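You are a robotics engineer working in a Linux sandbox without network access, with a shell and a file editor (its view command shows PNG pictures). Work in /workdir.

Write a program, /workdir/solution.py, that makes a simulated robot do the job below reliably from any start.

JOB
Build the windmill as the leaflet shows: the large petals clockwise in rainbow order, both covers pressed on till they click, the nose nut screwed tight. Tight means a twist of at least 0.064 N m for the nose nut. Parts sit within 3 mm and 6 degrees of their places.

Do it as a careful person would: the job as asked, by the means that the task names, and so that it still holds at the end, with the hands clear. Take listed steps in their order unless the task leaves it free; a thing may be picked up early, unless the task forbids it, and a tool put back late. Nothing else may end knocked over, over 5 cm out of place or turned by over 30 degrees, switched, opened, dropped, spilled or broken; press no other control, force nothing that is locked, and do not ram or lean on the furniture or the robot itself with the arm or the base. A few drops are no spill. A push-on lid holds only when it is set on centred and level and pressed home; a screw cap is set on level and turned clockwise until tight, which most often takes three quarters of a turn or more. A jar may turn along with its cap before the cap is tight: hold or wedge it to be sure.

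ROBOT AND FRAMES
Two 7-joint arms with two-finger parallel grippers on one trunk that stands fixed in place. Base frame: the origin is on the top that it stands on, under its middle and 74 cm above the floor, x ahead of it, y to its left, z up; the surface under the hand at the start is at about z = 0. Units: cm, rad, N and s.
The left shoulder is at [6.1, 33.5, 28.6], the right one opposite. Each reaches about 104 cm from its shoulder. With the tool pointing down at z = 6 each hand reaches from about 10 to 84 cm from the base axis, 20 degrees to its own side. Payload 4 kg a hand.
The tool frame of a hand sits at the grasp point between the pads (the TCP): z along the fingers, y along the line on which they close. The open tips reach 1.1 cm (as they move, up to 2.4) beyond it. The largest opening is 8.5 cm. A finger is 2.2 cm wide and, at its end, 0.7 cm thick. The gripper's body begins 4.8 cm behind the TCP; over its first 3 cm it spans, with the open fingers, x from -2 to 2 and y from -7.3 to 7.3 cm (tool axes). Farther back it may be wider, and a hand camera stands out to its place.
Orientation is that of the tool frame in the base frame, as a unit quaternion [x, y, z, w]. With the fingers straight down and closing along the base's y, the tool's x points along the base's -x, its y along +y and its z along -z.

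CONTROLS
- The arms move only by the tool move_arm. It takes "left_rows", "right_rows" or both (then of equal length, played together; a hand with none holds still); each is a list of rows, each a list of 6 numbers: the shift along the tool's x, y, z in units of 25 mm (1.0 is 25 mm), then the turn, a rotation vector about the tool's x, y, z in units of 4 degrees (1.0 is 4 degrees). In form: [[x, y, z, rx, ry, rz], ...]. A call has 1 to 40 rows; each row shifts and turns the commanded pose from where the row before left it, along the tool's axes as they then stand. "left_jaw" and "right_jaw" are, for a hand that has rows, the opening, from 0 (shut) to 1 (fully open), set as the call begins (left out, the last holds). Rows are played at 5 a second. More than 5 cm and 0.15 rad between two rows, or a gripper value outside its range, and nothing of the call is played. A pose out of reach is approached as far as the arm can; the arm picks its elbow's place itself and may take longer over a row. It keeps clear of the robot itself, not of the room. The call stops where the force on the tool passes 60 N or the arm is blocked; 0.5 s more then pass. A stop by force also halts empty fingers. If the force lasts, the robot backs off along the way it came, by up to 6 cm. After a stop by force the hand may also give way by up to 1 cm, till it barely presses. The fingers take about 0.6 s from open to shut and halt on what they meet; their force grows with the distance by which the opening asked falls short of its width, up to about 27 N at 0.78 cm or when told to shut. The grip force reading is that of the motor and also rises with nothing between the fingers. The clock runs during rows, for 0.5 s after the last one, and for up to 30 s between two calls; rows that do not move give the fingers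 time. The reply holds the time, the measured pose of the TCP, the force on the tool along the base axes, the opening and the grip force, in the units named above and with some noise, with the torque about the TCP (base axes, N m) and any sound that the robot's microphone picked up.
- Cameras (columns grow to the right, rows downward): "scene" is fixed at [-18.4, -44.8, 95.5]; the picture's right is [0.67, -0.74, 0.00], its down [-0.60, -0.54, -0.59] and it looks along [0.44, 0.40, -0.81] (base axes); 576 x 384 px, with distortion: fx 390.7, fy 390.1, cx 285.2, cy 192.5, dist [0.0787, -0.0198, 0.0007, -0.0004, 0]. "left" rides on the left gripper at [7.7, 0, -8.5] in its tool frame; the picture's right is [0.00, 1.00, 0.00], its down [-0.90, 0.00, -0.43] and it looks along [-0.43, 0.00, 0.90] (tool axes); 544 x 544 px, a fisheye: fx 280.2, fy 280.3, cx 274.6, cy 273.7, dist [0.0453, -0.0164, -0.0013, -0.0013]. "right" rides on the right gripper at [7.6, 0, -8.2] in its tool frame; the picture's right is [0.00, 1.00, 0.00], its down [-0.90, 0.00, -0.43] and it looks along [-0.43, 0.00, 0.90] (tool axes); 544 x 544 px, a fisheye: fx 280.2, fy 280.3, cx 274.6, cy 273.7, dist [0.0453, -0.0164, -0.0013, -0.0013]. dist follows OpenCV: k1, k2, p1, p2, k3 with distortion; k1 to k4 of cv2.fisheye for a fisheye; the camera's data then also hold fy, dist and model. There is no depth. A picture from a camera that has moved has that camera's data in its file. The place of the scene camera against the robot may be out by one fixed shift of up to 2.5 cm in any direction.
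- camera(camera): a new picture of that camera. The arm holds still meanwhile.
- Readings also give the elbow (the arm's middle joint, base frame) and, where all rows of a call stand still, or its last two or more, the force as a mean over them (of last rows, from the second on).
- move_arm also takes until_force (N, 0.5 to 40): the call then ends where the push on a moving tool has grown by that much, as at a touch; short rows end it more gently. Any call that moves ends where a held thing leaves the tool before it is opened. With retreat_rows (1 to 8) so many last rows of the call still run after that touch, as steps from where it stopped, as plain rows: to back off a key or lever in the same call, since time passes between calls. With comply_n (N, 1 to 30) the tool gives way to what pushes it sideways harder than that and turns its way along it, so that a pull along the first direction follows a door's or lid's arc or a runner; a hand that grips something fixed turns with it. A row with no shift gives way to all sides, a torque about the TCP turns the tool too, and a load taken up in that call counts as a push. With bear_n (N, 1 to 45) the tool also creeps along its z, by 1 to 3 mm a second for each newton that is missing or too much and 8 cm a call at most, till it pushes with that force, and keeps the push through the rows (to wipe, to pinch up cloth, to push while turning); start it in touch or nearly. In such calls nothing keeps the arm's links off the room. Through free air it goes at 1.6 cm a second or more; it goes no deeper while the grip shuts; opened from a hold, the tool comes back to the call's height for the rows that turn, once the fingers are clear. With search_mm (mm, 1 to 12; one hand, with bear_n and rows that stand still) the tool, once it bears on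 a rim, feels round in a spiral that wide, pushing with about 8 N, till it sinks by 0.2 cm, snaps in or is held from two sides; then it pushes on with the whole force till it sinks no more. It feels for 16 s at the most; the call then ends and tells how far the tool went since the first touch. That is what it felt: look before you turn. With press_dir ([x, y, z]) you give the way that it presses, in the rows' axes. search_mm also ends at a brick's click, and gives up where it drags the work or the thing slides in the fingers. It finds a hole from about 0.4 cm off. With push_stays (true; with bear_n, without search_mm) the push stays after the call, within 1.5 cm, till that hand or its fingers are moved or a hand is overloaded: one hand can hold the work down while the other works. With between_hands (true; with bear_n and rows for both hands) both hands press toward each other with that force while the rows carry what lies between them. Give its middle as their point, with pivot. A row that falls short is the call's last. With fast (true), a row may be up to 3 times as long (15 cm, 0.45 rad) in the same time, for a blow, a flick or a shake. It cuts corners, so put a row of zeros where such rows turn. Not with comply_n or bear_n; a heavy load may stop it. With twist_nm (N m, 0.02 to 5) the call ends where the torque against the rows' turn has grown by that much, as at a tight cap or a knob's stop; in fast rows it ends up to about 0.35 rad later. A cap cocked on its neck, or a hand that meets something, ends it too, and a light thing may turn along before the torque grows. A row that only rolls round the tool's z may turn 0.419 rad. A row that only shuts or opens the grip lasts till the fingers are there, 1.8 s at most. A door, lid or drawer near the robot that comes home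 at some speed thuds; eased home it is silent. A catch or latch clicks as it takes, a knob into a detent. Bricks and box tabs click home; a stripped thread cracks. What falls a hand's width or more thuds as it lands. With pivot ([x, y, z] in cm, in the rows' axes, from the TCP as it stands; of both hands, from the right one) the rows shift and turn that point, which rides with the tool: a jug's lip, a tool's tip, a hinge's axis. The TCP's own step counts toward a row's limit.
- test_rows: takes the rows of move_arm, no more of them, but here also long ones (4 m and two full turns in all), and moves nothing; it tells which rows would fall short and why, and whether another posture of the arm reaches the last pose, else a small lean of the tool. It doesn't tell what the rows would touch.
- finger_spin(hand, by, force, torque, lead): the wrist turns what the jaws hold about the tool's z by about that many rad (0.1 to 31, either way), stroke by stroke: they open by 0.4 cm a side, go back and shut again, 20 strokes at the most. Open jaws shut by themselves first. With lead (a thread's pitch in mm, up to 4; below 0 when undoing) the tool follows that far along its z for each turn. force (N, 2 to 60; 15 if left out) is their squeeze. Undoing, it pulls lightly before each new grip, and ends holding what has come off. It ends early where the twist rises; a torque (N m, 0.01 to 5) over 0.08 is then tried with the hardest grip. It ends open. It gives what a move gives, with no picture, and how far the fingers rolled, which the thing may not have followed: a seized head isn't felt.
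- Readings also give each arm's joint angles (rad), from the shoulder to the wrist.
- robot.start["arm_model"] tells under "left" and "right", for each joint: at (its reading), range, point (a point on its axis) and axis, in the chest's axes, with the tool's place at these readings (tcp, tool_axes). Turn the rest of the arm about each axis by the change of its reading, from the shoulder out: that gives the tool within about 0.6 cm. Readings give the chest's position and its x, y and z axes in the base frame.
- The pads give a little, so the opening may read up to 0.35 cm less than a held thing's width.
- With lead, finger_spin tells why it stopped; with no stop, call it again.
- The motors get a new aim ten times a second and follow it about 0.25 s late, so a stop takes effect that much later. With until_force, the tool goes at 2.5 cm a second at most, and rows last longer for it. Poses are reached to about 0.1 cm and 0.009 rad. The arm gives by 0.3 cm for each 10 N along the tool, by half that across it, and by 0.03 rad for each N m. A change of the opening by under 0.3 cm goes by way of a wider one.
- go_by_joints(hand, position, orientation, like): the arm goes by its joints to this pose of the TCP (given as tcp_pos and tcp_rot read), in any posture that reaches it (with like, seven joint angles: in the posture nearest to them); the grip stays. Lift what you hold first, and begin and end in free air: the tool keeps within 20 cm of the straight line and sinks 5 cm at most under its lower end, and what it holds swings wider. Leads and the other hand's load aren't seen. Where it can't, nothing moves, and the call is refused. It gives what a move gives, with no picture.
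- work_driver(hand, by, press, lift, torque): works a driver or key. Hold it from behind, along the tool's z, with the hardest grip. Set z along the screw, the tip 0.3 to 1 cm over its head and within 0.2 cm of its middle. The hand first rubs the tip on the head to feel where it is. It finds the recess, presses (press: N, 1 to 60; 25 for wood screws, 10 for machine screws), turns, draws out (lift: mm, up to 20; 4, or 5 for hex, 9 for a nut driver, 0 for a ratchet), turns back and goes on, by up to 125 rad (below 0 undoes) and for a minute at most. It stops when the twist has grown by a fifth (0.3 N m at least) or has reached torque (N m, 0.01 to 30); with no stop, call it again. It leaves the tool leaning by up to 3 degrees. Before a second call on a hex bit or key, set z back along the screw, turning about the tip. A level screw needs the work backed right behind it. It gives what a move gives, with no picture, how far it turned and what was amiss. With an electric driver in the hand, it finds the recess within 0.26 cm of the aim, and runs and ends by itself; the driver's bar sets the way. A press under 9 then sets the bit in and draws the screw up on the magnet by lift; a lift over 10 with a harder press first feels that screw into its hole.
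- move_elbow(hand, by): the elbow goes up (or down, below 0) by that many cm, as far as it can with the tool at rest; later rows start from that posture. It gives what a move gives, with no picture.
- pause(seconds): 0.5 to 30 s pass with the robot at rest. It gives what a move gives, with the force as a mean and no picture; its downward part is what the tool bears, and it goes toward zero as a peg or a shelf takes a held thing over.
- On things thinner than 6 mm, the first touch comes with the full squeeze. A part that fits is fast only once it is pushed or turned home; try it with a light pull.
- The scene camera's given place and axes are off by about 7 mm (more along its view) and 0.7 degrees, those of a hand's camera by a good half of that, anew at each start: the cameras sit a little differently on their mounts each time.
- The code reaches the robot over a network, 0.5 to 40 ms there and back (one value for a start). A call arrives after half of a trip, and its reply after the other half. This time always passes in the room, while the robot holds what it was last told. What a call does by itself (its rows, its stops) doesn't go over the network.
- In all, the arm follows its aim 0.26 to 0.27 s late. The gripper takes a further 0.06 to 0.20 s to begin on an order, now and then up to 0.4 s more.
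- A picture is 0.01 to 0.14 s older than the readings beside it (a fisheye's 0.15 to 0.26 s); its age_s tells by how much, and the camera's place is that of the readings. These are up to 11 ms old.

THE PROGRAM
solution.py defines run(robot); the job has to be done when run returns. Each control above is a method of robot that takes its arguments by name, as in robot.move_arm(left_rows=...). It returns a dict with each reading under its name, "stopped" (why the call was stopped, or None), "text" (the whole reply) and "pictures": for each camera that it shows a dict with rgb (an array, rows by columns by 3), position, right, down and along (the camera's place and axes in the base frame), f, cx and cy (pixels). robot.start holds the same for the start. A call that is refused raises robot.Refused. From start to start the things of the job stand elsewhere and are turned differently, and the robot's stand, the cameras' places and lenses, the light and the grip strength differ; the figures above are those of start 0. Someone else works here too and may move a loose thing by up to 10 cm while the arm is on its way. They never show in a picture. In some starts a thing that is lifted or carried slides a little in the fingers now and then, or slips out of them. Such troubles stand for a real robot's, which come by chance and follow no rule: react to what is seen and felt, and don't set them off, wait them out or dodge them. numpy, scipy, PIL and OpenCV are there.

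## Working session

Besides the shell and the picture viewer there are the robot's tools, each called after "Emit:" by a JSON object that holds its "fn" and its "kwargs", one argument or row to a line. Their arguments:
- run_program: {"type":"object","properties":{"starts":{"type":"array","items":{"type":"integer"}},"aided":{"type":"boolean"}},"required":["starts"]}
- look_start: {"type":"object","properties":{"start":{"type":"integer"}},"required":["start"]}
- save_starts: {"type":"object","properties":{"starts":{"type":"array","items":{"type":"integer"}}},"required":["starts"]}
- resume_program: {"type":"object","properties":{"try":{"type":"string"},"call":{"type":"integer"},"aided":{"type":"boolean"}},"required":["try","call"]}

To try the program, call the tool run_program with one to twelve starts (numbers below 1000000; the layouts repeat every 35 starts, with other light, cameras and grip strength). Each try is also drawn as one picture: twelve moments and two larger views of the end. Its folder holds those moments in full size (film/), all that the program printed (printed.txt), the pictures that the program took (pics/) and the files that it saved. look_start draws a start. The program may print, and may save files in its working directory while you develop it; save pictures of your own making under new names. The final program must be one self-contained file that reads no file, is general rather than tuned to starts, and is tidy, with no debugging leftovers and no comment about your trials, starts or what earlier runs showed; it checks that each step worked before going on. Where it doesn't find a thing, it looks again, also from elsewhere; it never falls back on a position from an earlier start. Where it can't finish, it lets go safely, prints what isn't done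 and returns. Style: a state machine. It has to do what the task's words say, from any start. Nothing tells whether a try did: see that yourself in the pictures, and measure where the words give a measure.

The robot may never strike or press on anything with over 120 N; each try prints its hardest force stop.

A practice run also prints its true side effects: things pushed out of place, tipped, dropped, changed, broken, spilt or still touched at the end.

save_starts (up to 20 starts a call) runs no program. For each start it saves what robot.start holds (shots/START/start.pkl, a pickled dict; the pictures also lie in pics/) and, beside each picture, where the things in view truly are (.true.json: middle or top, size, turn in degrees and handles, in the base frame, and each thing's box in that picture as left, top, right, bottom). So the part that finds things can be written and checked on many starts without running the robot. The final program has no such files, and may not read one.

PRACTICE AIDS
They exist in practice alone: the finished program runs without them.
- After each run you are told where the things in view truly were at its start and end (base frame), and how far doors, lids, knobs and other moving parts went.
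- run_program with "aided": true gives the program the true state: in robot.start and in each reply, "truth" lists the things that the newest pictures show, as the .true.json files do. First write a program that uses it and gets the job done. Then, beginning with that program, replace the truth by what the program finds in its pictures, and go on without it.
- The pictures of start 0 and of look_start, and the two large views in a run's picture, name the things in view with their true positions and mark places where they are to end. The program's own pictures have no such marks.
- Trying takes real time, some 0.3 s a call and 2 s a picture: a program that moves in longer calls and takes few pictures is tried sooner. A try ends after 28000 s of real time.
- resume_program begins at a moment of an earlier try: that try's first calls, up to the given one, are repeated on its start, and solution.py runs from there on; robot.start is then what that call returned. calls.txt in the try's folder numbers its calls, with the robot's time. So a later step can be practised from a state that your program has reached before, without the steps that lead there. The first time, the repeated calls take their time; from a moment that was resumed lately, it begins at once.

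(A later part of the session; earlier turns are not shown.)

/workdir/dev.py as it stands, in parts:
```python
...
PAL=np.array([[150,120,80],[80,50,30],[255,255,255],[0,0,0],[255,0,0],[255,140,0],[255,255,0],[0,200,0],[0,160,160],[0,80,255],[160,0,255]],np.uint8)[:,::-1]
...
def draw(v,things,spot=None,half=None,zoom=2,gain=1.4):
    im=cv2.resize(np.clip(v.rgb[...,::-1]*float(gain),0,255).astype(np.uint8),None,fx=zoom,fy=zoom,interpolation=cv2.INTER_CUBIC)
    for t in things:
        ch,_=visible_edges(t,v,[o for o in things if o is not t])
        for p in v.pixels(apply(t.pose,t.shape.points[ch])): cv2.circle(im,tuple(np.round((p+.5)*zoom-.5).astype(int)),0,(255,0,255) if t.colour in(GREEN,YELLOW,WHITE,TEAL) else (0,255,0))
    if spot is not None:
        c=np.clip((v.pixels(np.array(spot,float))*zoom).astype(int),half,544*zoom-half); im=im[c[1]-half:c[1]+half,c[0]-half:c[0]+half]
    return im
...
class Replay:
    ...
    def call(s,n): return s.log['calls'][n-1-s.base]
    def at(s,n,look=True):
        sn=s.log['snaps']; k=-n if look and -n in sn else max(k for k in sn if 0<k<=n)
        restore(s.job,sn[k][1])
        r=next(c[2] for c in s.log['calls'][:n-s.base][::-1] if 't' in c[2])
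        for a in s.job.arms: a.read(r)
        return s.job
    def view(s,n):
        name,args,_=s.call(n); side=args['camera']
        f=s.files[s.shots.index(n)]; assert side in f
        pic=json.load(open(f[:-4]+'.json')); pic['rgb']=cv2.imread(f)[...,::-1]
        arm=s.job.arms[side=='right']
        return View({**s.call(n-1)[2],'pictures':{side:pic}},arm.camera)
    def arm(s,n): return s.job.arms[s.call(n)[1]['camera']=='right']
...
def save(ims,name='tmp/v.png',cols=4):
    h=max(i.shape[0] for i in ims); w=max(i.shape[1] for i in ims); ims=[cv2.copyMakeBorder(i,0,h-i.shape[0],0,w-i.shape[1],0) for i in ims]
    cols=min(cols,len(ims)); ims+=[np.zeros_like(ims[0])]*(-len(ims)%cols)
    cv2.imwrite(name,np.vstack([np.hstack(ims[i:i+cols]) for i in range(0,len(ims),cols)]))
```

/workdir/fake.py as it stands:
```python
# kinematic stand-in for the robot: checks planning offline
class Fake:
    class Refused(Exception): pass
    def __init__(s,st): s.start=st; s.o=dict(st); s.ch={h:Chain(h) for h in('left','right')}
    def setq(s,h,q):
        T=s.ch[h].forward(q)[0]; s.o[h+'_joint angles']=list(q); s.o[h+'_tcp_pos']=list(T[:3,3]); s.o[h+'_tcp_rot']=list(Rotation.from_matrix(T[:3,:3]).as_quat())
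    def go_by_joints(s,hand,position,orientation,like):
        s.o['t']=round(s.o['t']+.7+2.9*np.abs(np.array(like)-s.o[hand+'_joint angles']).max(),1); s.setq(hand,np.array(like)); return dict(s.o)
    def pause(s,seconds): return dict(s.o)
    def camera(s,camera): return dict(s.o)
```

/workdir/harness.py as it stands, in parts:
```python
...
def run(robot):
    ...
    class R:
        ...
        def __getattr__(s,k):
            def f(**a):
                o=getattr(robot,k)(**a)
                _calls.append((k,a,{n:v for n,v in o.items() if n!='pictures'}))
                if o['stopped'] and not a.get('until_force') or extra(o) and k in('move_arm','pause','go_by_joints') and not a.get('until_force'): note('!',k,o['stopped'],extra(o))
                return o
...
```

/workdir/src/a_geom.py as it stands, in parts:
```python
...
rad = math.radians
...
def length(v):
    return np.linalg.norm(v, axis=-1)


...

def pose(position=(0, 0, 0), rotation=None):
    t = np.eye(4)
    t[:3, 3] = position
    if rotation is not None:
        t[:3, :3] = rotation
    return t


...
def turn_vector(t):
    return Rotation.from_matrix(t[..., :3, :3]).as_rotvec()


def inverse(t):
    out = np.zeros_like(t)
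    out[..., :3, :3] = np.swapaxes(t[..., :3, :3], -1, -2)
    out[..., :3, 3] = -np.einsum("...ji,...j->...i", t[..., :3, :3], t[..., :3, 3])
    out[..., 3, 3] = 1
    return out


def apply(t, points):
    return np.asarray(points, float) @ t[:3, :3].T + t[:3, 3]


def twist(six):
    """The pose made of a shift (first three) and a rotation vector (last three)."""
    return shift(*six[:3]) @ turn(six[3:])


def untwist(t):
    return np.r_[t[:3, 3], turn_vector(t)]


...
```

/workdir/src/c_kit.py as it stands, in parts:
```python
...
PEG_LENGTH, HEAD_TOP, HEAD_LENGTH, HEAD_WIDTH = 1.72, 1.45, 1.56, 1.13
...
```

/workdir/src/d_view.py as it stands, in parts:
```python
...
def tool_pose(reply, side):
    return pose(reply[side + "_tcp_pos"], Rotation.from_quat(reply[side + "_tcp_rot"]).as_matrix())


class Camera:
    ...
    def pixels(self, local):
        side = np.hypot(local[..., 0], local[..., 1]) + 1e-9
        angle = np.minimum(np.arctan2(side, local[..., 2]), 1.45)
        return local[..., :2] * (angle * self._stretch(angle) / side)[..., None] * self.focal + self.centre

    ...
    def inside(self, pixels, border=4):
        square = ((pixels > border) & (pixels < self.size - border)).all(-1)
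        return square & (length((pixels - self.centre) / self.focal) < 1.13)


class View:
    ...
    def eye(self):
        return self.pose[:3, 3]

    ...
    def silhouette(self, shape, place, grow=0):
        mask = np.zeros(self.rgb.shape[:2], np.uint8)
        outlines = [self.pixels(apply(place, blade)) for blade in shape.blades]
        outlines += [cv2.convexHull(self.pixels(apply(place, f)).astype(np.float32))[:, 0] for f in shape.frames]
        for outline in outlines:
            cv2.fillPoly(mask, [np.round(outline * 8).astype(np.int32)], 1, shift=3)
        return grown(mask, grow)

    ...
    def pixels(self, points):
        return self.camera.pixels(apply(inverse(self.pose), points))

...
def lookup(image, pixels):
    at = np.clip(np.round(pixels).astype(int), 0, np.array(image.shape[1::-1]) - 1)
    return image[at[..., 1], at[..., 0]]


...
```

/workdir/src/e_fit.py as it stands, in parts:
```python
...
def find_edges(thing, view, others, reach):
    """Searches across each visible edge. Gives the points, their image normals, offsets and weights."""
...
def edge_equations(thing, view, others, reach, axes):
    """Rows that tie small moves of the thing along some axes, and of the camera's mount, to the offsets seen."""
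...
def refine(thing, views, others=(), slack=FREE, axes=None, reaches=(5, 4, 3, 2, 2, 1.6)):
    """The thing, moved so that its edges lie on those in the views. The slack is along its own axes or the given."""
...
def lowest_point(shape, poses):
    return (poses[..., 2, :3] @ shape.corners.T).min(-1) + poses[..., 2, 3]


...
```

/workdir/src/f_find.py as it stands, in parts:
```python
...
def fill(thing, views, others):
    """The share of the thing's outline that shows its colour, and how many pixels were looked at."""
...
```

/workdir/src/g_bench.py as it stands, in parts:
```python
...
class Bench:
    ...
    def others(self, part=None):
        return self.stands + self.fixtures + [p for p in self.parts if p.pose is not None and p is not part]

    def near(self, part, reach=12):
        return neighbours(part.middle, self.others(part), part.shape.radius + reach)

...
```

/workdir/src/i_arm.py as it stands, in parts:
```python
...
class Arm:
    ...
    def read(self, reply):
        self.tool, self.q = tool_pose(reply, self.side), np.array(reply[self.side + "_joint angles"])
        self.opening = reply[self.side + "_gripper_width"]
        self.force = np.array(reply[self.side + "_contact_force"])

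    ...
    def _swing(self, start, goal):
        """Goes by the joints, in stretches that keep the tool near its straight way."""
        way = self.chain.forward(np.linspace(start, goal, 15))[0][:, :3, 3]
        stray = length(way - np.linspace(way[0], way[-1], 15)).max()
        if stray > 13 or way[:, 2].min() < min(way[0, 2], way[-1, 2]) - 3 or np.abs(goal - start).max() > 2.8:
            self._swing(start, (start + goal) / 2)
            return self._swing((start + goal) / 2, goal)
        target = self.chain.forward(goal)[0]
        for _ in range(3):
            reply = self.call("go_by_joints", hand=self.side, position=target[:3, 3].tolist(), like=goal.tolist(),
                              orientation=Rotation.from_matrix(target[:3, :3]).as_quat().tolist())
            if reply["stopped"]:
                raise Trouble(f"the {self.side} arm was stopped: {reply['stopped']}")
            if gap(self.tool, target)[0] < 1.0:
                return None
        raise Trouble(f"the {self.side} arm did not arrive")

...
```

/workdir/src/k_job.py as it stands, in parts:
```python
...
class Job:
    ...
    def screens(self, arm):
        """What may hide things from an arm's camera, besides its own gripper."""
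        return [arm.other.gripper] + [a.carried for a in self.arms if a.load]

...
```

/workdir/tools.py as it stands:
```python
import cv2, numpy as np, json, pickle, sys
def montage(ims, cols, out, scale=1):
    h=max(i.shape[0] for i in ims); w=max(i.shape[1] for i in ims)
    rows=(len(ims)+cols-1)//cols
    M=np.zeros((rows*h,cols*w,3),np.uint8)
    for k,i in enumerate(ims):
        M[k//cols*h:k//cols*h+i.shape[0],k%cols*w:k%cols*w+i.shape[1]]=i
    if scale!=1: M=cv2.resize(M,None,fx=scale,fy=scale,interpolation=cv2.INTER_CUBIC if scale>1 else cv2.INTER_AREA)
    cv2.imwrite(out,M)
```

View /workdir/tmp/v.png

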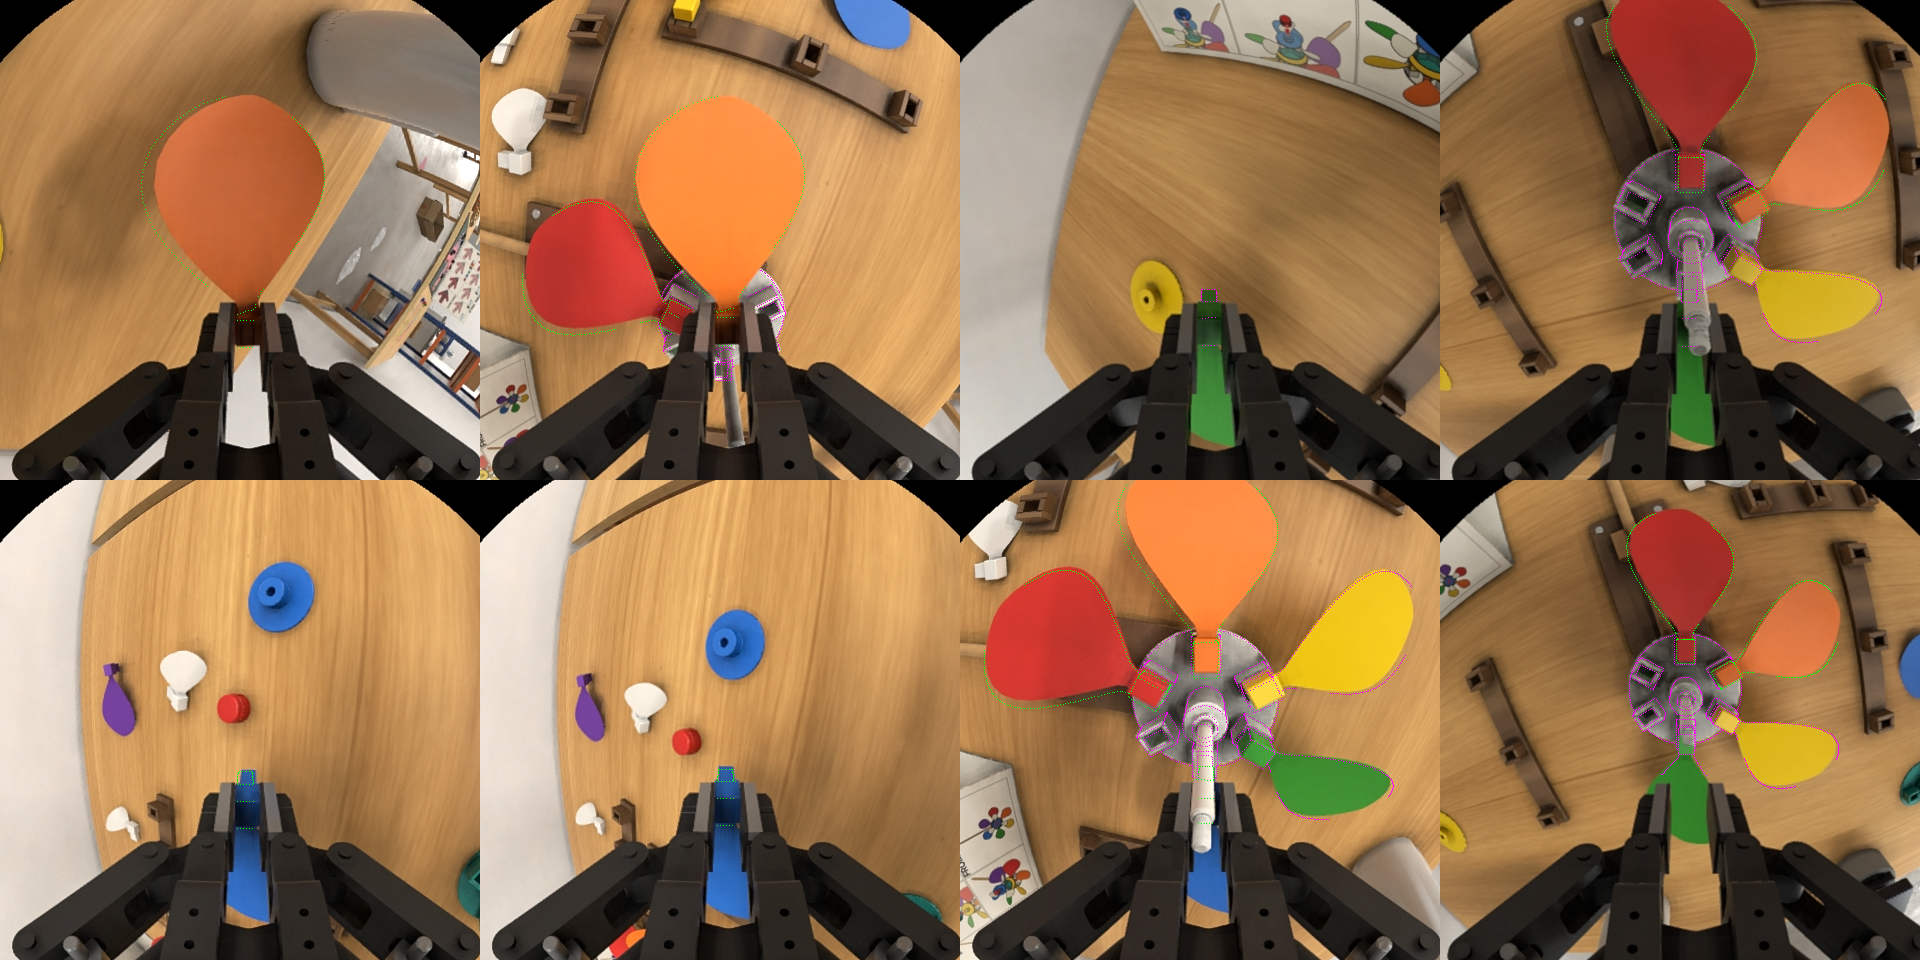

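```bash
cd /workdir && cat > tmp/a.py <<'E'
exec(open('dev.py').read())
r=Replay('009_start4')
cmd={}
prevq={}
for k,(name,a,o) in enumerate(r.log['calls'],1):
    if name=='go_by_joints':
        s=a['hand']; cmd[s]=pose(a['position'],Rotation.from_quat(a['orientation']).as_matrix()); n=0
    elif name=='move_arm':
        s='left' if 'left_rows' in a else 'right'
        if s not in cmd: continue
        c0=cmd[s]
        for row in a[s+'_rows']: cmd[s]=cmd[s]@twist(np.array(row)*np.repeat([2.5,rad(4)],3))
        n=len(a[s+'_rows'])
        if o['stopped']: del cmd[s]; print(k,'stopped'); continue
    elif name=='pause':
        if s not in cmd: continue
    else: continue
    if 62<k<135 or 156<k<185:
        T=tool_pose(o,s); q=np.array(o[s+'_joint angles'])
        print(k,name[:5],s[0],n,'move',(cmd[s]-c0)[:3,3].round(2) if name=='move_arm' else '','err',(T-cmd[s])[:3,3].round(2),turn_vector(T@inverse(cmd[s])).round(3),'dq',(q-prevq.get(s,q)).round(3))
    prevq[s]=np.array(o[s+'_joint angles'])
E
python3 tmp/a.py
```

```text
58 stopped
63 go_by r 0 move  err [-0.07  0.05  0.02] [-0.004  0.002 -0.001] dq [ 0.143 -0.106  0.023 -0.002 -0.089  0.023 -0.061]
64 go_by r 0 move  err [0.03 0.   0.02] [ 0.005  0.    -0.002] dq [-0.671 -0.398  0.054 -0.314 -0.306  0.194 -0.042]
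65 go_by r 0 move  err [-0.04 -0.06  0.05] [ 0.003 -0.    -0.001] dq [-0.673 -0.396  0.04  -0.317 -0.288  0.201 -0.052]
66 move_ l 3 move [0. 0. 0.] err [ 0.01 -0.07 -0.08] [-0.002 -0.002 -0.   ] dq [ 0.002  0.002  0.     0.     0.     0.    -0.001]
67 go_by l 0 move  err [-0.03 -0.   -0.04] [ 0.001 -0.004 -0.   ] dq [-0.845  0.489 -0.33   0.52   0.166 -0.011  0.993]
68 go_by l 0 move  err [ 0.05 -0.02 -0.01] [ 0.    -0.002  0.001] dq [-0.883  0.499 -0.388  0.506  0.184  0.004  0.977]
69 pause l 0 move  err [ 0.07 -0.   -0.01] [ 0.002 -0.001  0.001] dq [ 0.002  0.     0.    -0.001  0.     0.001 -0.002]
71 move_ l 4 move [-1.11 -2.53 -4.18] err [ 0.14 -0.05 -0.04] [0.002 0.    0.001] dq [ 0.025  0.064  0.049  0.115  0.069 -0.167 -0.059]
72 pause l 4 move  err [ 0.12 -0.05 -0.02] [ 0.004 -0.001  0.003] dq [-0.002  0.     0.     0.002  0.     0.     0.   ]
74 move_ l 1 move [-0.5  -0.72 -1.17] err [ 0.   -0.16 -0.03] [ 0.004 -0.     0.003] dq [ 0.002  0.02   0.021  0.036  0.028 -0.053 -0.017]
75 move_ l 4 move [-0.21 -0.7  -1.33] err [ 0.09 -0.02 -0.03] [0.005 0.001 0.003] dq [ 0.017  0.029  0.023  0.023  0.028 -0.048 -0.025]
76 move_ l 1 move [-0.08 -0.14 -0.  ] err [ 0.06 -0.05 -0.05] [ 0.006 -0.     0.004] dq [-0.002 -0.001  0.     0.007  0.002 -0.006 -0.001]
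77 move_ l 3 move [0. 0. 0.] err [ 0.04 -0.03 -0.02] [ 0.002  0.004 -0.   ] dq [ 0.004  0.001  0.    -0.005  0.     0.007  0.001]
78 move_ l 6 move [-0.03  0.02  8.  ] err [ 0.   -0.18  0.  ] [ 0.002  0.004 -0.   ] dq [-0.103 -0.204 -0.129 -0.044 -0.154  0.224  0.115]
79 pause l 6 move  err [ 0.01 -0.17 -0.03] [ 0.002  0.004 -0.   ] dq [ 0.002  0.     0.     0.     0.    -0.002  0.   ]
81 go_by l 0 move  err [ 0.06 -0.04  0.01] [-0.003 -0.004  0.006] dq [ 1.417 -0.555  0.557 -0.171 -0.82   0.304 -0.434]
82 go_by l 0 move  err [ 0.06 -0.09 -0.08] [-0.002  0.    -0.   ] dq [ 0.399  0.222  0.226 -0.094 -0.031 -0.116  0.012]
83 move_ l 4 move [-0.06  0.1  -4.92] err [-0.1  -0.06 -0.13] [-0.004  0.    -0.001] dq [-0.012  0.075 -0.01   0.089 -0.025 -0.141  0.087]
84 pause l 4 move  err [-0.1  -0.05 -0.1 ] [-0.004  0.    -0.001] dq [ 0.    -0.002  0.     0.     0.     0.     0.   ]
86 move_ l 2 move [ 0.19 -0.05 -0.68] err [ 0.01 -0.07 -0.06] [ 0.001  0.    -0.002] dq [ 0.004  0.021 -0.002 -0.006  0.002 -0.01  -0.001]
87 move_ l 1 move [-0.1   0.01 -0.04] err [-0.04 -0.1  -0.02] [ 0.003 -0.001 -0.003] dq [ 0.    -0.003  0.     0.006  0.    -0.004  0.   ]
88 stopped
94 go_by l 0 move  err [ 0.08 -0.04 -0.03] [ 0.002  0.    -0.005] dq [ 0.024 -0.004 -0.061 -0.218  0.124  0.264  0.008]
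95 move_ l 4 move [-0.08  0.03 -4.97] err [-0.05  0.08 -0.03] [-0.     0.001  0.003] dq [ 0.011  0.065  0.023  0.092 -0.021 -0.142  0.075]
96 pause l 4 move  err [-0.04  0.06 -0.02] [0.001 0.001 0.   ] dq [ 0.     0.     0.     0.     0.002  0.    -0.001]
98 move_ l 2 move [ 0.12 -0.09 -0.71] err [ 0.04  0.03 -0.05] [0.001 0.001 0.004] dq [ 0.001  0.015 -0.002  0.002 -0.004 -0.017  0.007]
99 move_ l 1 move [-0.08  0.03  0.03] err [ 0.12  0.   -0.09] [ 0.001  0.001 -0.002] dq [ 0.     0.002 -0.002 -0.004  0.004  0.002  0.003]
100 move_ l 8 move [-0.08  0.02 -1.86] err [ 0.07 -0.11 -0.12] [-0.001  0.001  0.004] dq [-0.003  0.03  -0.005  0.033 -0.011 -0.058  0.019]
101 move_ l 20 move [ 0.05  0.12 -9.74] err [-0.04 -0.06  0.05] [-0.003  0.    -0.001] dq [-0.012  0.197 -0.014  0.081 -0.047 -0.248  0.142]
102 move_ l 3 move [0. 0. 0.] err [-0.04 -0.05  0.05] [-0.003  0.    -0.001] dq [0.    0.    0.    0.001 0.    0.    0.   ]
103 move_ l 6 move [3.18 3.08 6.66] err [-0.09  0.06  0.16] [-0.003  0.    -0.001] dq [-0.041 -0.098  0.054 -0.15   0.07   0.251 -0.049]
104 pause l 6 move  err [-0.11  0.04  0.12] [-0.003  0.    -0.001] dq [0.    0.002 0.    0.    0.    0.    0.   ]
106 move_ l 3 move [0. 0. 0.] err [-0.11  0.04  0.13] [-0.003  0.    -0.001] dq [0. 0. 0. 0. 0. 0. 0.]
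107 go_by l 0 move  err [ 0.05 -0.03 -0.05] [-0.002  0.005  0.001] dq [-0.12   0.028  0.042  0.302  0.236 -0.047 -1.672]
108 pause l 0 move  err [ 0.05 -0.04 -0.05] [-0.002  0.005  0.001] dq [0.    0.    0.    0.    0.    0.    0.002]
110 move_ l 6 move [-3.2  -1.25 -6.6 ] err [ 0.   -0.09 -0.13] [-0.001 -0.002  0.001] dq [-0.002  0.154 -0.035  0.135 -0.049 -0.296  0.047]
111 pause l 6 move  err [ 0.01 -0.1  -0.13] [-0.001 -0.002  0.001] dq [ 0.002 -0.002  0.     0.001  0.     0.     0.   ]
113 move_ l 1 move [-0.85 -0.37 -0.78] err [-0.21 -0.24 -0.08] [ 0.    -0.003 -0.004] dq [ 0.012  0.022 -0.012  0.028 -0.007 -0.047  0.003]
114 move_ l 4 move [-0.8  -0.27 -1.21] err [-0.06 -0.    0.  ] [ 0.    -0.002 -0.001] dq [-0.01   0.035 -0.007  0.021 -0.013 -0.056  0.014]
115 move_ l 1 move [-0.15 -0.24 -0.08] err [ 0.01 -0.    0.09] [ 0.002 -0.002  0.   ] dq [ 0.003  0.    -0.003  0.002 -0.003 -0.004 -0.003]
116 move_ l 3 move [0. 0. 0.] err [ 0.   -0.    0.09] [ 0.002 -0.004  0.003] dq [0. 0. 0. 0. 0. 0. 0.]
117 move_ l 6 move [0.03 0.01 8.  ] err [0.06 0.09 0.18] [ 0.002 -0.002  0.   ] dq [ 0.007 -0.256  0.012 -0.017  0.047  0.267 -0.072]
118 pause l 6 move  err [0.08 0.06 0.17] [ 0.002 -0.004  0.003] dq [ 0.     0.     0.     0.     0.     0.002 -0.002]
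120 go_by l 0 move  err [-0.01 -0.01 -0.02] [ 0.003 -0.001 -0.003] dq [-0.045 -0.042 -0.079 -0.046  0.101  0.044  0.065]
121 go_by l 0 move  err [ 0.07 -0.   -0.01] [-0.     0.003  0.003] dq [-0.499  0.07   0.049 -0.104  0.608  0.034  0.274]
122 pause l 0 move  err [ 0.07 -0.04 -0.02] [-0.002  0.004  0.003] dq [0.001 0.001 0.    0.    0.    0.    0.   ]
124 move_ l 6 move [-0.01  0.06 -8.16] err [ 0.01 -0.04 -0.03] [-0.002  0.     0.002] dq [ 0.021  0.219  0.03   0.027  0.068 -0.228 -0.122]
125 stopped
131 go_by l 0 move  err [ 0.01 -0.06 -0.01] [ 0.002 -0.004  0.005] dq [ 1.395 -0.369  0.015 -0.427 -0.197  0.447  0.214]
132 go_by l 0 move  err [-0.02  0.1   0.07] [-0.003 -0.001 -0.001] dq [ 0.16   0.067 -0.034 -0.058 -0.014 -0.136  0.131]
133 go_by l 0 move  err [ 0.02  0.   -0.02] [ 0.     0.002 -0.001] dq [ 0.32   0.268 -0.002  0.046 -0.034  0.075  0.028]
134 pause l 0 move  err [ 0.07 -0.01  0.02] [-0.002  0.     0.002] dq [-0.004 -0.001  0.     0.    -0.001  0.     0.002]
157 move_ l 3 move [0. 0. 0.] err [ 0.02 -0.01 -0.14] [ 0.003 -0.002  0.001] dq [ 0.     0.002  0.     0.     0.002  0.    -0.002]
158 go_by l 0 move  err [ 0.03 -0.01  0.03] [-0.006 -0.001 -0.002] dq [-0.584 -0.457  0.009  0.539 -0.597 -0.018 -0.151]
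159 go_by l 0 move  err [-0.04  0.01 -0.01] [ 0.001 -0.002  0.003] dq [-0.304 -0.023 -0.026  0.058 -0.225  0.159  0.136]
160 pause l 0 move  err [-0.03 -0.01 -0.01] [ 0.003 -0.002  0.003] dq [ 0.002  0.     0.    -0.002  0.002  0.002 -0.002]
162 move_ l 4 move [-0.08  1.08 -4.88] err [ 0.03  0.04 -0.07] [0.002 0.002 0.001] dq [-0.018  0.098  0.019  0.054  0.047 -0.148 -0.028]
163 pause l 4 move  err [ 0.04  0.01 -0.03] [0.002 0.002 0.001] dq [0.    0.    0.    0.002 0.    0.    0.   ]
165 move_ l 1 move [-0.1   0.47 -1.42] err [ 0.02  0.06 -0.03] [ 0.005 -0.004  0.004] dq [-0.019  0.024  0.002  0.019  0.009 -0.054  0.004]
166 move_ l 4 move [-0.03  0.26 -1.56] err [ 0.06  0.13 -0.03] [-0.001 -0.002 -0.003] dq [-0.014  0.035  0.001  0.011  0.013 -0.046  0.003]
167 move_ l 1 move [-0.03 -0.06 -0.  ] err [0.1  0.12 0.  ] [-0.007 -0.001 -0.001] dq [ 0.004  0.     0.    -0.002 -0.003  0.004 -0.007]
168 move_ l 3 move [0. 0. 0.] err [0.1  0.12 0.  ] [-0.001  0.005 -0.001] dq [ 0.001  0.006  0.    -0.009  0.     0.012  0.   ]
169 move_ l 6 move [-0.04 -0.01  8.  ] err [ 0.1  -0.01 -0.06] [-0.001  0.003 -0.001] dq [-0.05  -0.168 -0.071 -0.068 -0.059  0.232  0.079]
170 pause l 6 move  err [ 0.08 -0.   -0.11] [-0.001  0.005 -0.001] dq [ 0.001  0.002  0.     0.     0.001 -0.002  0.   ]
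172 go_by l 0 move  err [-0.01 -0.02 -0.  ] [ 0.005 -0.002  0.001] dq [ 0.559 -0.119  0.15  -0.143  0.11   0.29  -1.472]
173 go_by l 0 move  err [-0.02  0.02 -0.01] [ 0.001 -0.003 -0.003] dq [ 0.265  0.094 -0.045 -0.089  0.056  0.3   -0.474]
174 move_ l 9 move [ -0.02  -0.03 -12.27] err [ 0.05 -0.03  0.09] [-0.006 -0.001  0.003] dq [-0.005  0.203  0.003  0.133  0.04  -0.297 -0.168]
175 pause l 9 move  err [ 0.06 -0.02  0.12] [-0.006 -0.001  0.003] dq [0.    0.    0.    0.    0.    0.    0.002]
177 move_ l 3 move [-0.03  0.03 -0.82] err [ 0.04 -0.06  0.03] [ 0.002 -0.001 -0.004] dq [ 0.014  0.028  0.003  0.003  0.016 -0.01  -0.021]
178 move_ l 1 move [0.02 0.03 0.09] err [ 0.01 -0.06 -0.06] [-0.003 -0.002 -0.001] dq [-0.005 -0.007  0.     0.006 -0.005 -0.009 -0.004]
179 move_ l 9 move [ 0.02  0.   -2.03] err [ 0.02 -0.04  0.03] [-0.001  0.002  0.   ] dq [-0.002  0.043  0.002  0.003  0.009 -0.036 -0.017]
180 move_ l 3 move [0. 0. 0.] err [ 0.02 -0.04  0.03] [-0.001  0.002  0.   ] dq [0. 0. 0. 0. 0. 0. 0.]
181 move_ l 6 move [-1.25 -4.58  6.44] err [-0.13  0.12  0.13] [-0.002  0.004 -0.001] dq [ 0.052 -0.078 -0.042 -0.148 -0.07   0.232  0.05 ]
182 pause l 6 move  err [-0.11  0.15  0.09] [-0.001  0.002  0.   ] dq [0.    0.002 0.    0.    0.    0.    0.   ]
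184 go_by l 0 move  err [0.01 0.01 0.05] [-0.001  0.005  0.002] dq [-0.242 -0.091  0.149 -0.091  0.089 -0.105  0.152]
```

```bash
cd /workdir && cat > tmp/a.py <<'E'
exec(open('dev.py').read())
r=Replay('009_start1')
ims=[]
for n in (39,42,58,61):
    j=r.at(max(k for k in r.log['snaps'] if k<n and r.log['snaps'][k][0]=='CHOOSE'),False); j.arms[1].read(r.call(n-1)[2]); v=r.view(n); a=r.arm(n); b=j.bench
    for p in b.loose:
        if length(p.middle-v.eye)<45:
            whole=v.silhouette(p.shape,p.pose,-1).sum(); m,sh=fill(p,[v],b.others(p)+j.screens(a))
            if m<.8 and sh>20: print(n,p.name,whole,sh,round(m,2),v.pixels(p.middle))
    ims.append(draw(v,b.loose,None,None,1,1.2))
    if n<50: ims.append(PAL[v.colours])
r=Replay('009_start16')
for n in (172,175,182,186,191,194):
    j=r.at(n); v=r.view(n); a=r.arm(n)
    th=[a.carried] if a.load else [j.part]
    ims.append(draw(v,th+j.bench.built,th[0].pose[:3,3],272,3,1.2))
save(ims)
E
python3 tmp/a.py
```

```text
39 yellow petal 2444 2282 0.46 [ 22.254 175.541]
42 yellow petal 858 601 0.0 [-15.603 185.29 ]
58 yellow petal 2616 2616 0.51 [ 53.689 114.152]
61 yellow petal 2341 2231 0.0 [ 17.758 114.181]
```

View /workdir/tmp/v.png

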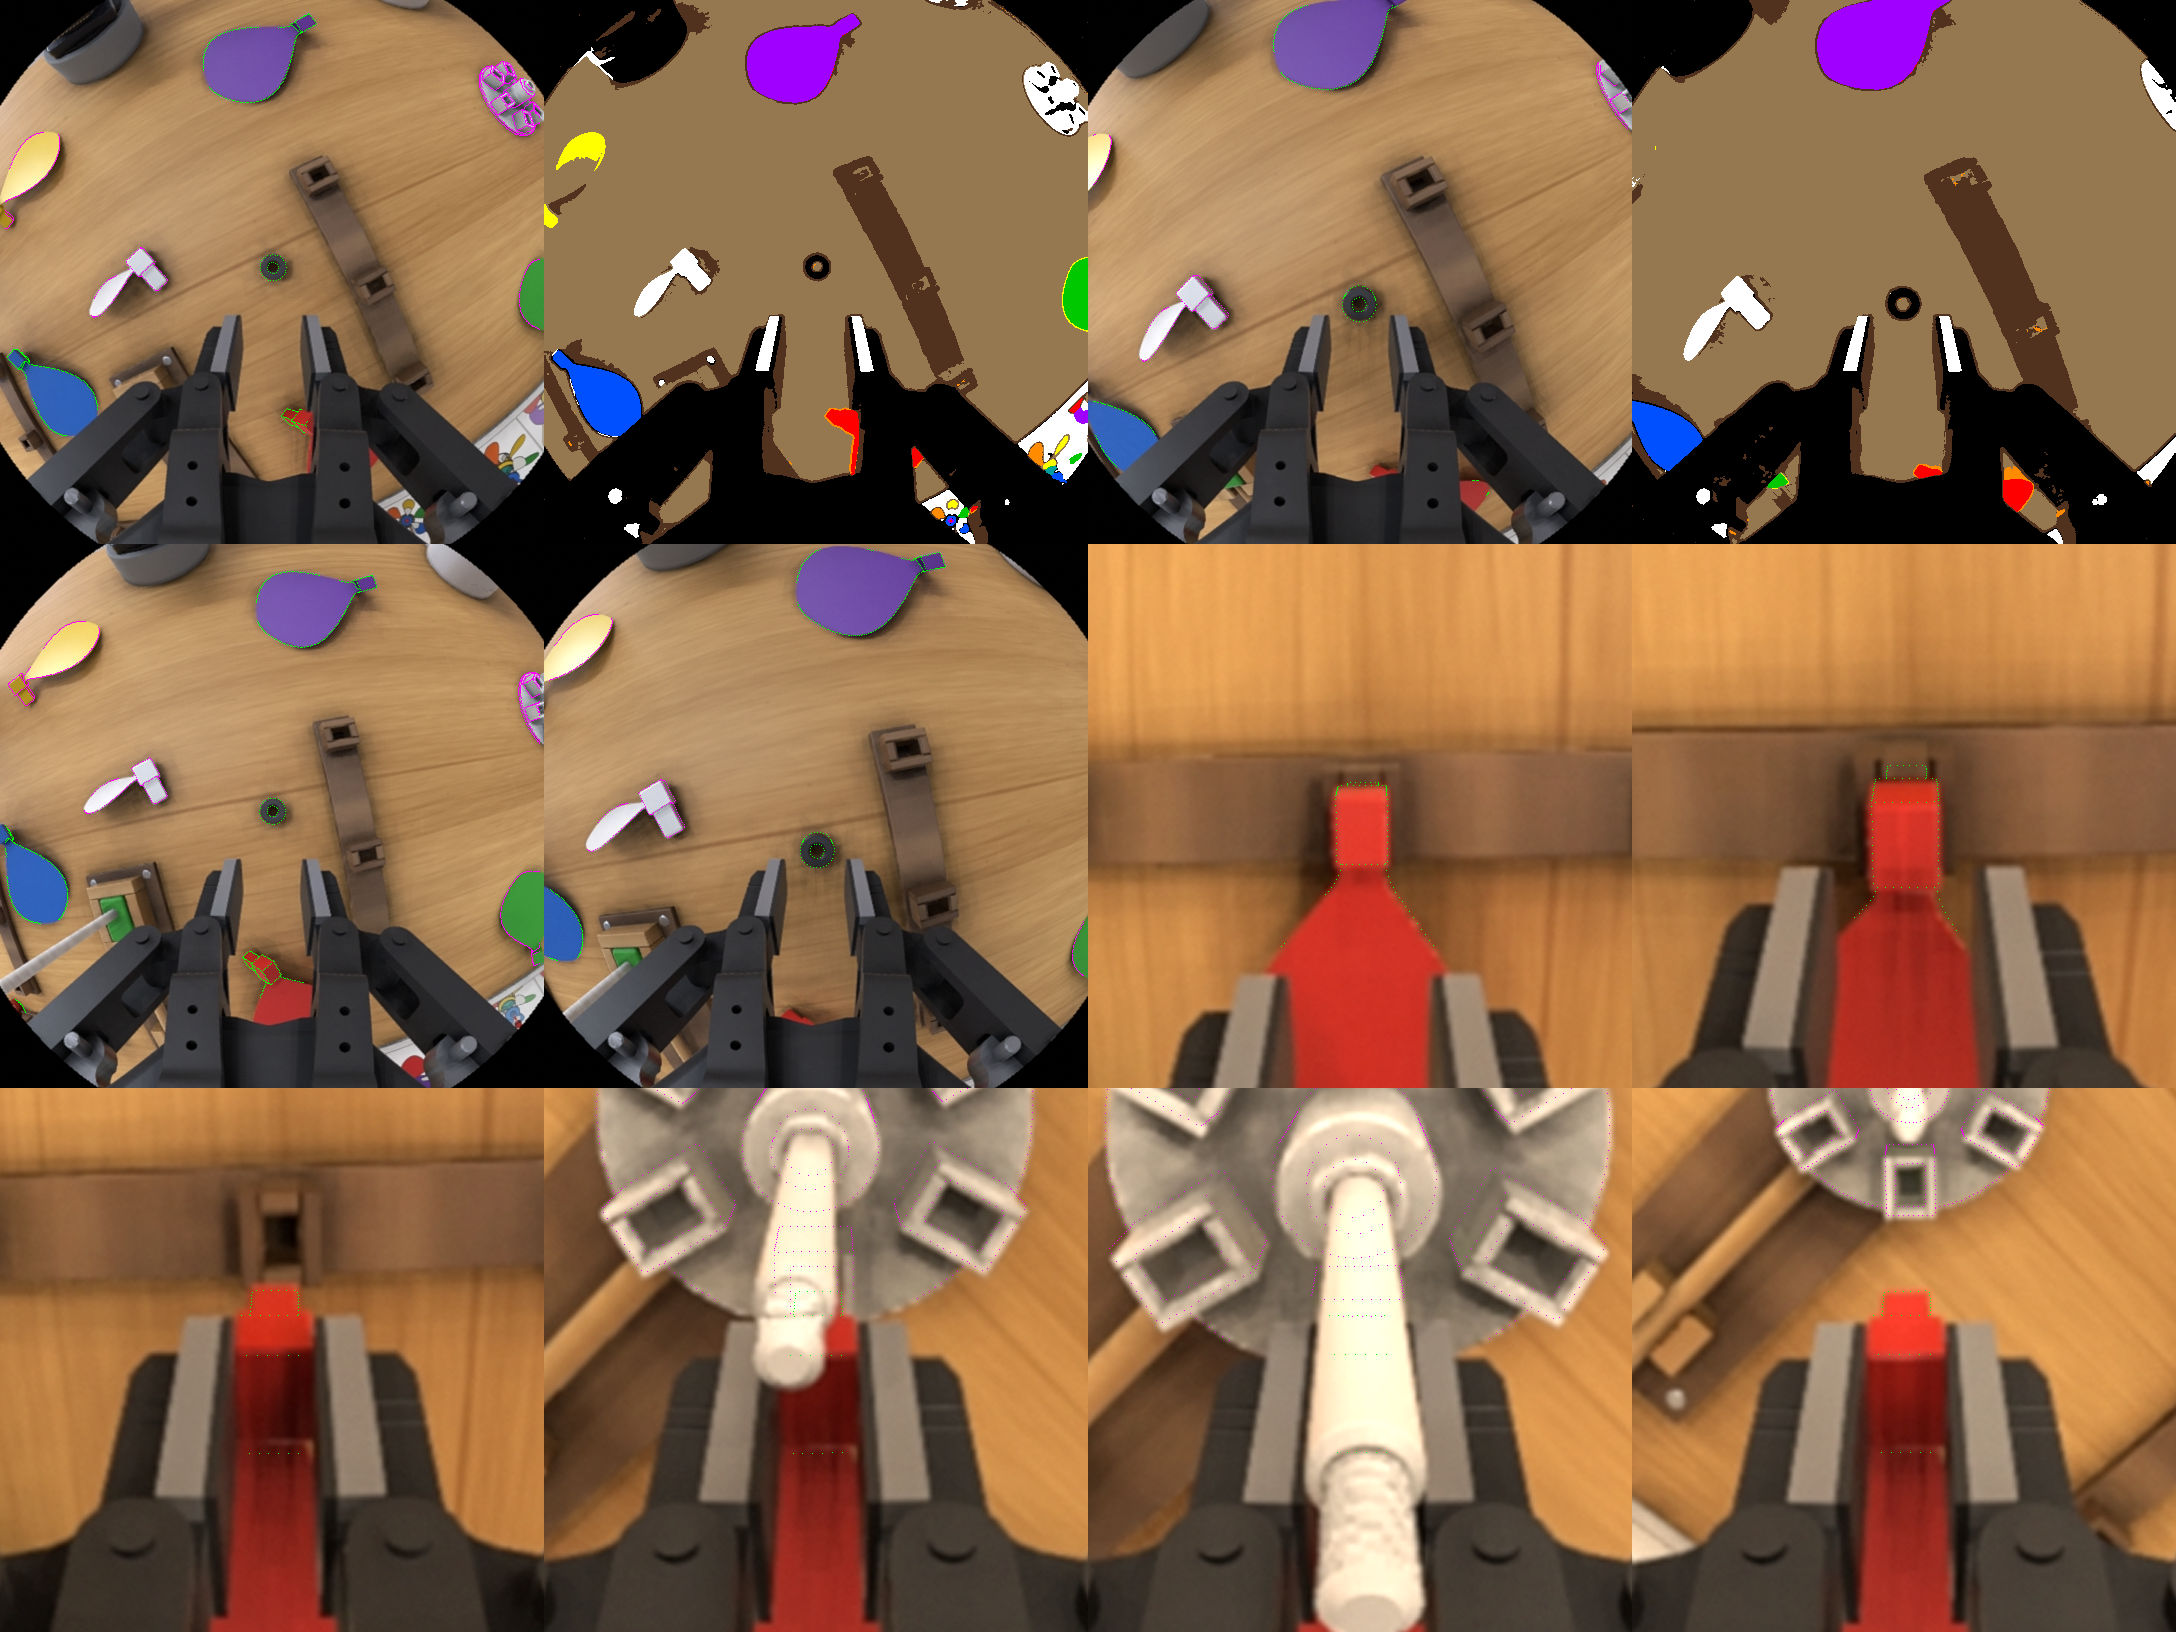

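```bash
cd /workdir && cat > tmp/a.py <<'E'
exec(open('dev.py').read())
data=[]
for run,picks in (('009_start4',[(105,'orange petal',(109,112)),(129,'purple petal',(135,138)),(156,'red petal',(161,164)),(210,'yellow petal',(214,217)),(236,'green petal',(243,246)),(264,'blue petal',(272,275))]),
                  ('009_start16',[(94,'yellow petal',(99,102)),(118,'blue petal',(123,126)),(168,'red petal',(172,175))])):
    r=Replay(run)
    for n,name,shots in picks:
        j=r.at(n,False); b=j.bench; p=next(x for x in b.parts if x.name==name)
        vs=[r.view(k) for k in r.shots if k<=shots[1] and (k<40 or k in shots or True)]
        vs=[v for v in vs if length(v.eye-p.middle)<42 and v.camera.inside(v.pixels(p.pose[:3,3]),30) and not lookup(v.blind,v.pixels(p.pose[:3,3])) ]
        oth=[t.at(t.pose.copy()) for t in b.near(p)]
        vs=[v for v in vs if fill(p,[v],oth)[0]>.85]
        data.append([refine(p,vs,oth),vs,oth]); print(name,len(vs),untwist(inverse(p.pose)@data[-1][0].pose), 'low',lowest_point(p.shape,data[-1][0].pose))
pickle.dump(0,open('tmp/x.pkl','wb'))
def fields(P):
    x,y,z=P.T; head=(np.abs(x)<.781)&(z>-1e-4)&(np.abs(y)<.57); peg=(np.abs(x)<.61)&(z<-1e-4); blade=~head&~peg
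    o=np.zeros(len(P)); F={}
    F['hw']=np.c_[o,head*y/HEAD_WIDTH,o]; F['hl']=np.c_[head*x/HEAD_LENGTH,o,o]; F['ht']=np.c_[o,o,head*z/HEAD_TOP]
    F['pw']=np.c_[o,peg*y/.78,o]; F['pl']=np.c_[peg*x/1.2,o,o]; F['plen']=np.c_[o,o,peg*z/PEG_LENGTH]
    F['bx']=np.c_[blade,o,o]; F['bz']=np.c_[o,o,blade]; F['bspan']=np.c_[blade*(x-.786)/9.095,o,o]; F['bw']=np.c_[o,blade*y,blade*(z-.866)]
    F['bpitch']=np.c_[o,-(blade*(z-.866)),blade*y]; F['bup']=np.c_[o,o,blade*(x-.786)]
    return F
for reach in (3,2):
    K=list(fields(np.zeros((1,3))))+['bias']; n=6*len(data)+len(K); N=np.eye(n)*1e-2; w=np.zeros(n)
    for i,(t,vs,oth) in enumerate(data):
        for v in vs:
            pts,across,off,wt=find_edges(t,v,oth,reach)
            rows,off,wt=edge_equations(t,v,oth,reach,t.pose)
            F=fields(apply(inverse(t.pose),pts)); cols=np.c_[np.array([(rows[:,:3]*F[k]).sum(1) for k in K[:-1]]).T,np.ones(len(off))]
            A=np.zeros((len(off),n)); A[:,6*i:6*i+6]=rows[:,:6]; A[:,-len(K):]=cols
            N+=A.T@(A*wt[:,None]); w+=A.T@(off*wt)
    s=np.linalg.solve(N,w); sd=np.sqrt(np.diag(np.linalg.inv(N)))
    print({k:(round(float(a),3),round(float(b)*.4,3)) for k,a,b in zip(K,s[-len(K):],sd[-len(K):])})
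ims=[]
for t,vs,oth in data[:6]:
    for v in sorted(vs,key=lambda v:length(v.eye-t.pose[:3,3]))[:2]: ims.append(draw(v,[t],t.pose[:3,3],200,6,1.2))
save(ims)
E
python3 tmp/a.py
```

```text
orange petal 15 [-0.045 -0.064  0.042 -0.005 -0.003 -0.006] low 0.021400360310834365
purple petal 16 [ 0.007 -0.049  0.002 -0.001 -0.001 -0.005] low 0.065078568502005
red petal 12 [-0.02   0.022 -0.033 -0.    -0.002 -0.004] low -0.007586507864992154
yellow petal 14 [ 0.062 -0.051 -0.035  0.008 -0.    -0.009] low 0.7669309261983326
green petal 14 [ 0.047 -0.148  0.203 -0.001  0.014  0.01 ] low 0.03266184905943925
blue petal 9 [-0.034  0.109  0.042 -0.016  0.001 -0.006] low -0.025120926817260303
yellow petal 15 [-0.015 -0.001  0.019 -0.006 -0.002 -0.001] low 0.030636981752956816
blue petal 14 [-0.018 -0.025  0.015 -0.002 -0.003  0.   ] low 0.02331876745064032
red petal 15 [ 0.026 -0.027  0.06   0.003  0.     0.002] low 0.7873992536750496
{'hw': (0.02, 0.002), 'hl': (-0.011, 0.003), 'ht': (-0.01, 0.003), 'pw': (-0.007, 0.004), 'pl': (-0.0, 0.004), 'plen': (-0.015, 0.004), 'bx': (-0.015, 0.002), 'bz': (-0.009, 0.003), 'bspan': (0.019, 0.003), 'bw': (-0.0, 0.0), 'bpitch': (-0.004, 0.001), 'bup': (-0.001, 0.001), 'bias': (-0.011, 0.009)}
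{'hw': (0.018, 0.002), 'hl': (-0.008, 0.003), 'ht': (-0.007, 0.004), 'pw': (-0.001, 0.005), 'pl': (-0.001, 0.004), 'plen': (-0.013, 0.005), 'bx': (-0.013, 0.002), 'bz': (-0.007, 0.004), 'bspan': (0.016, 0.003), 'bw': (0.0, 0.0), 'bpitch': (-0.003, 0.001), 'bup': (-0.0, 0.001), 'bias': (-0.018, 0.01)}
```

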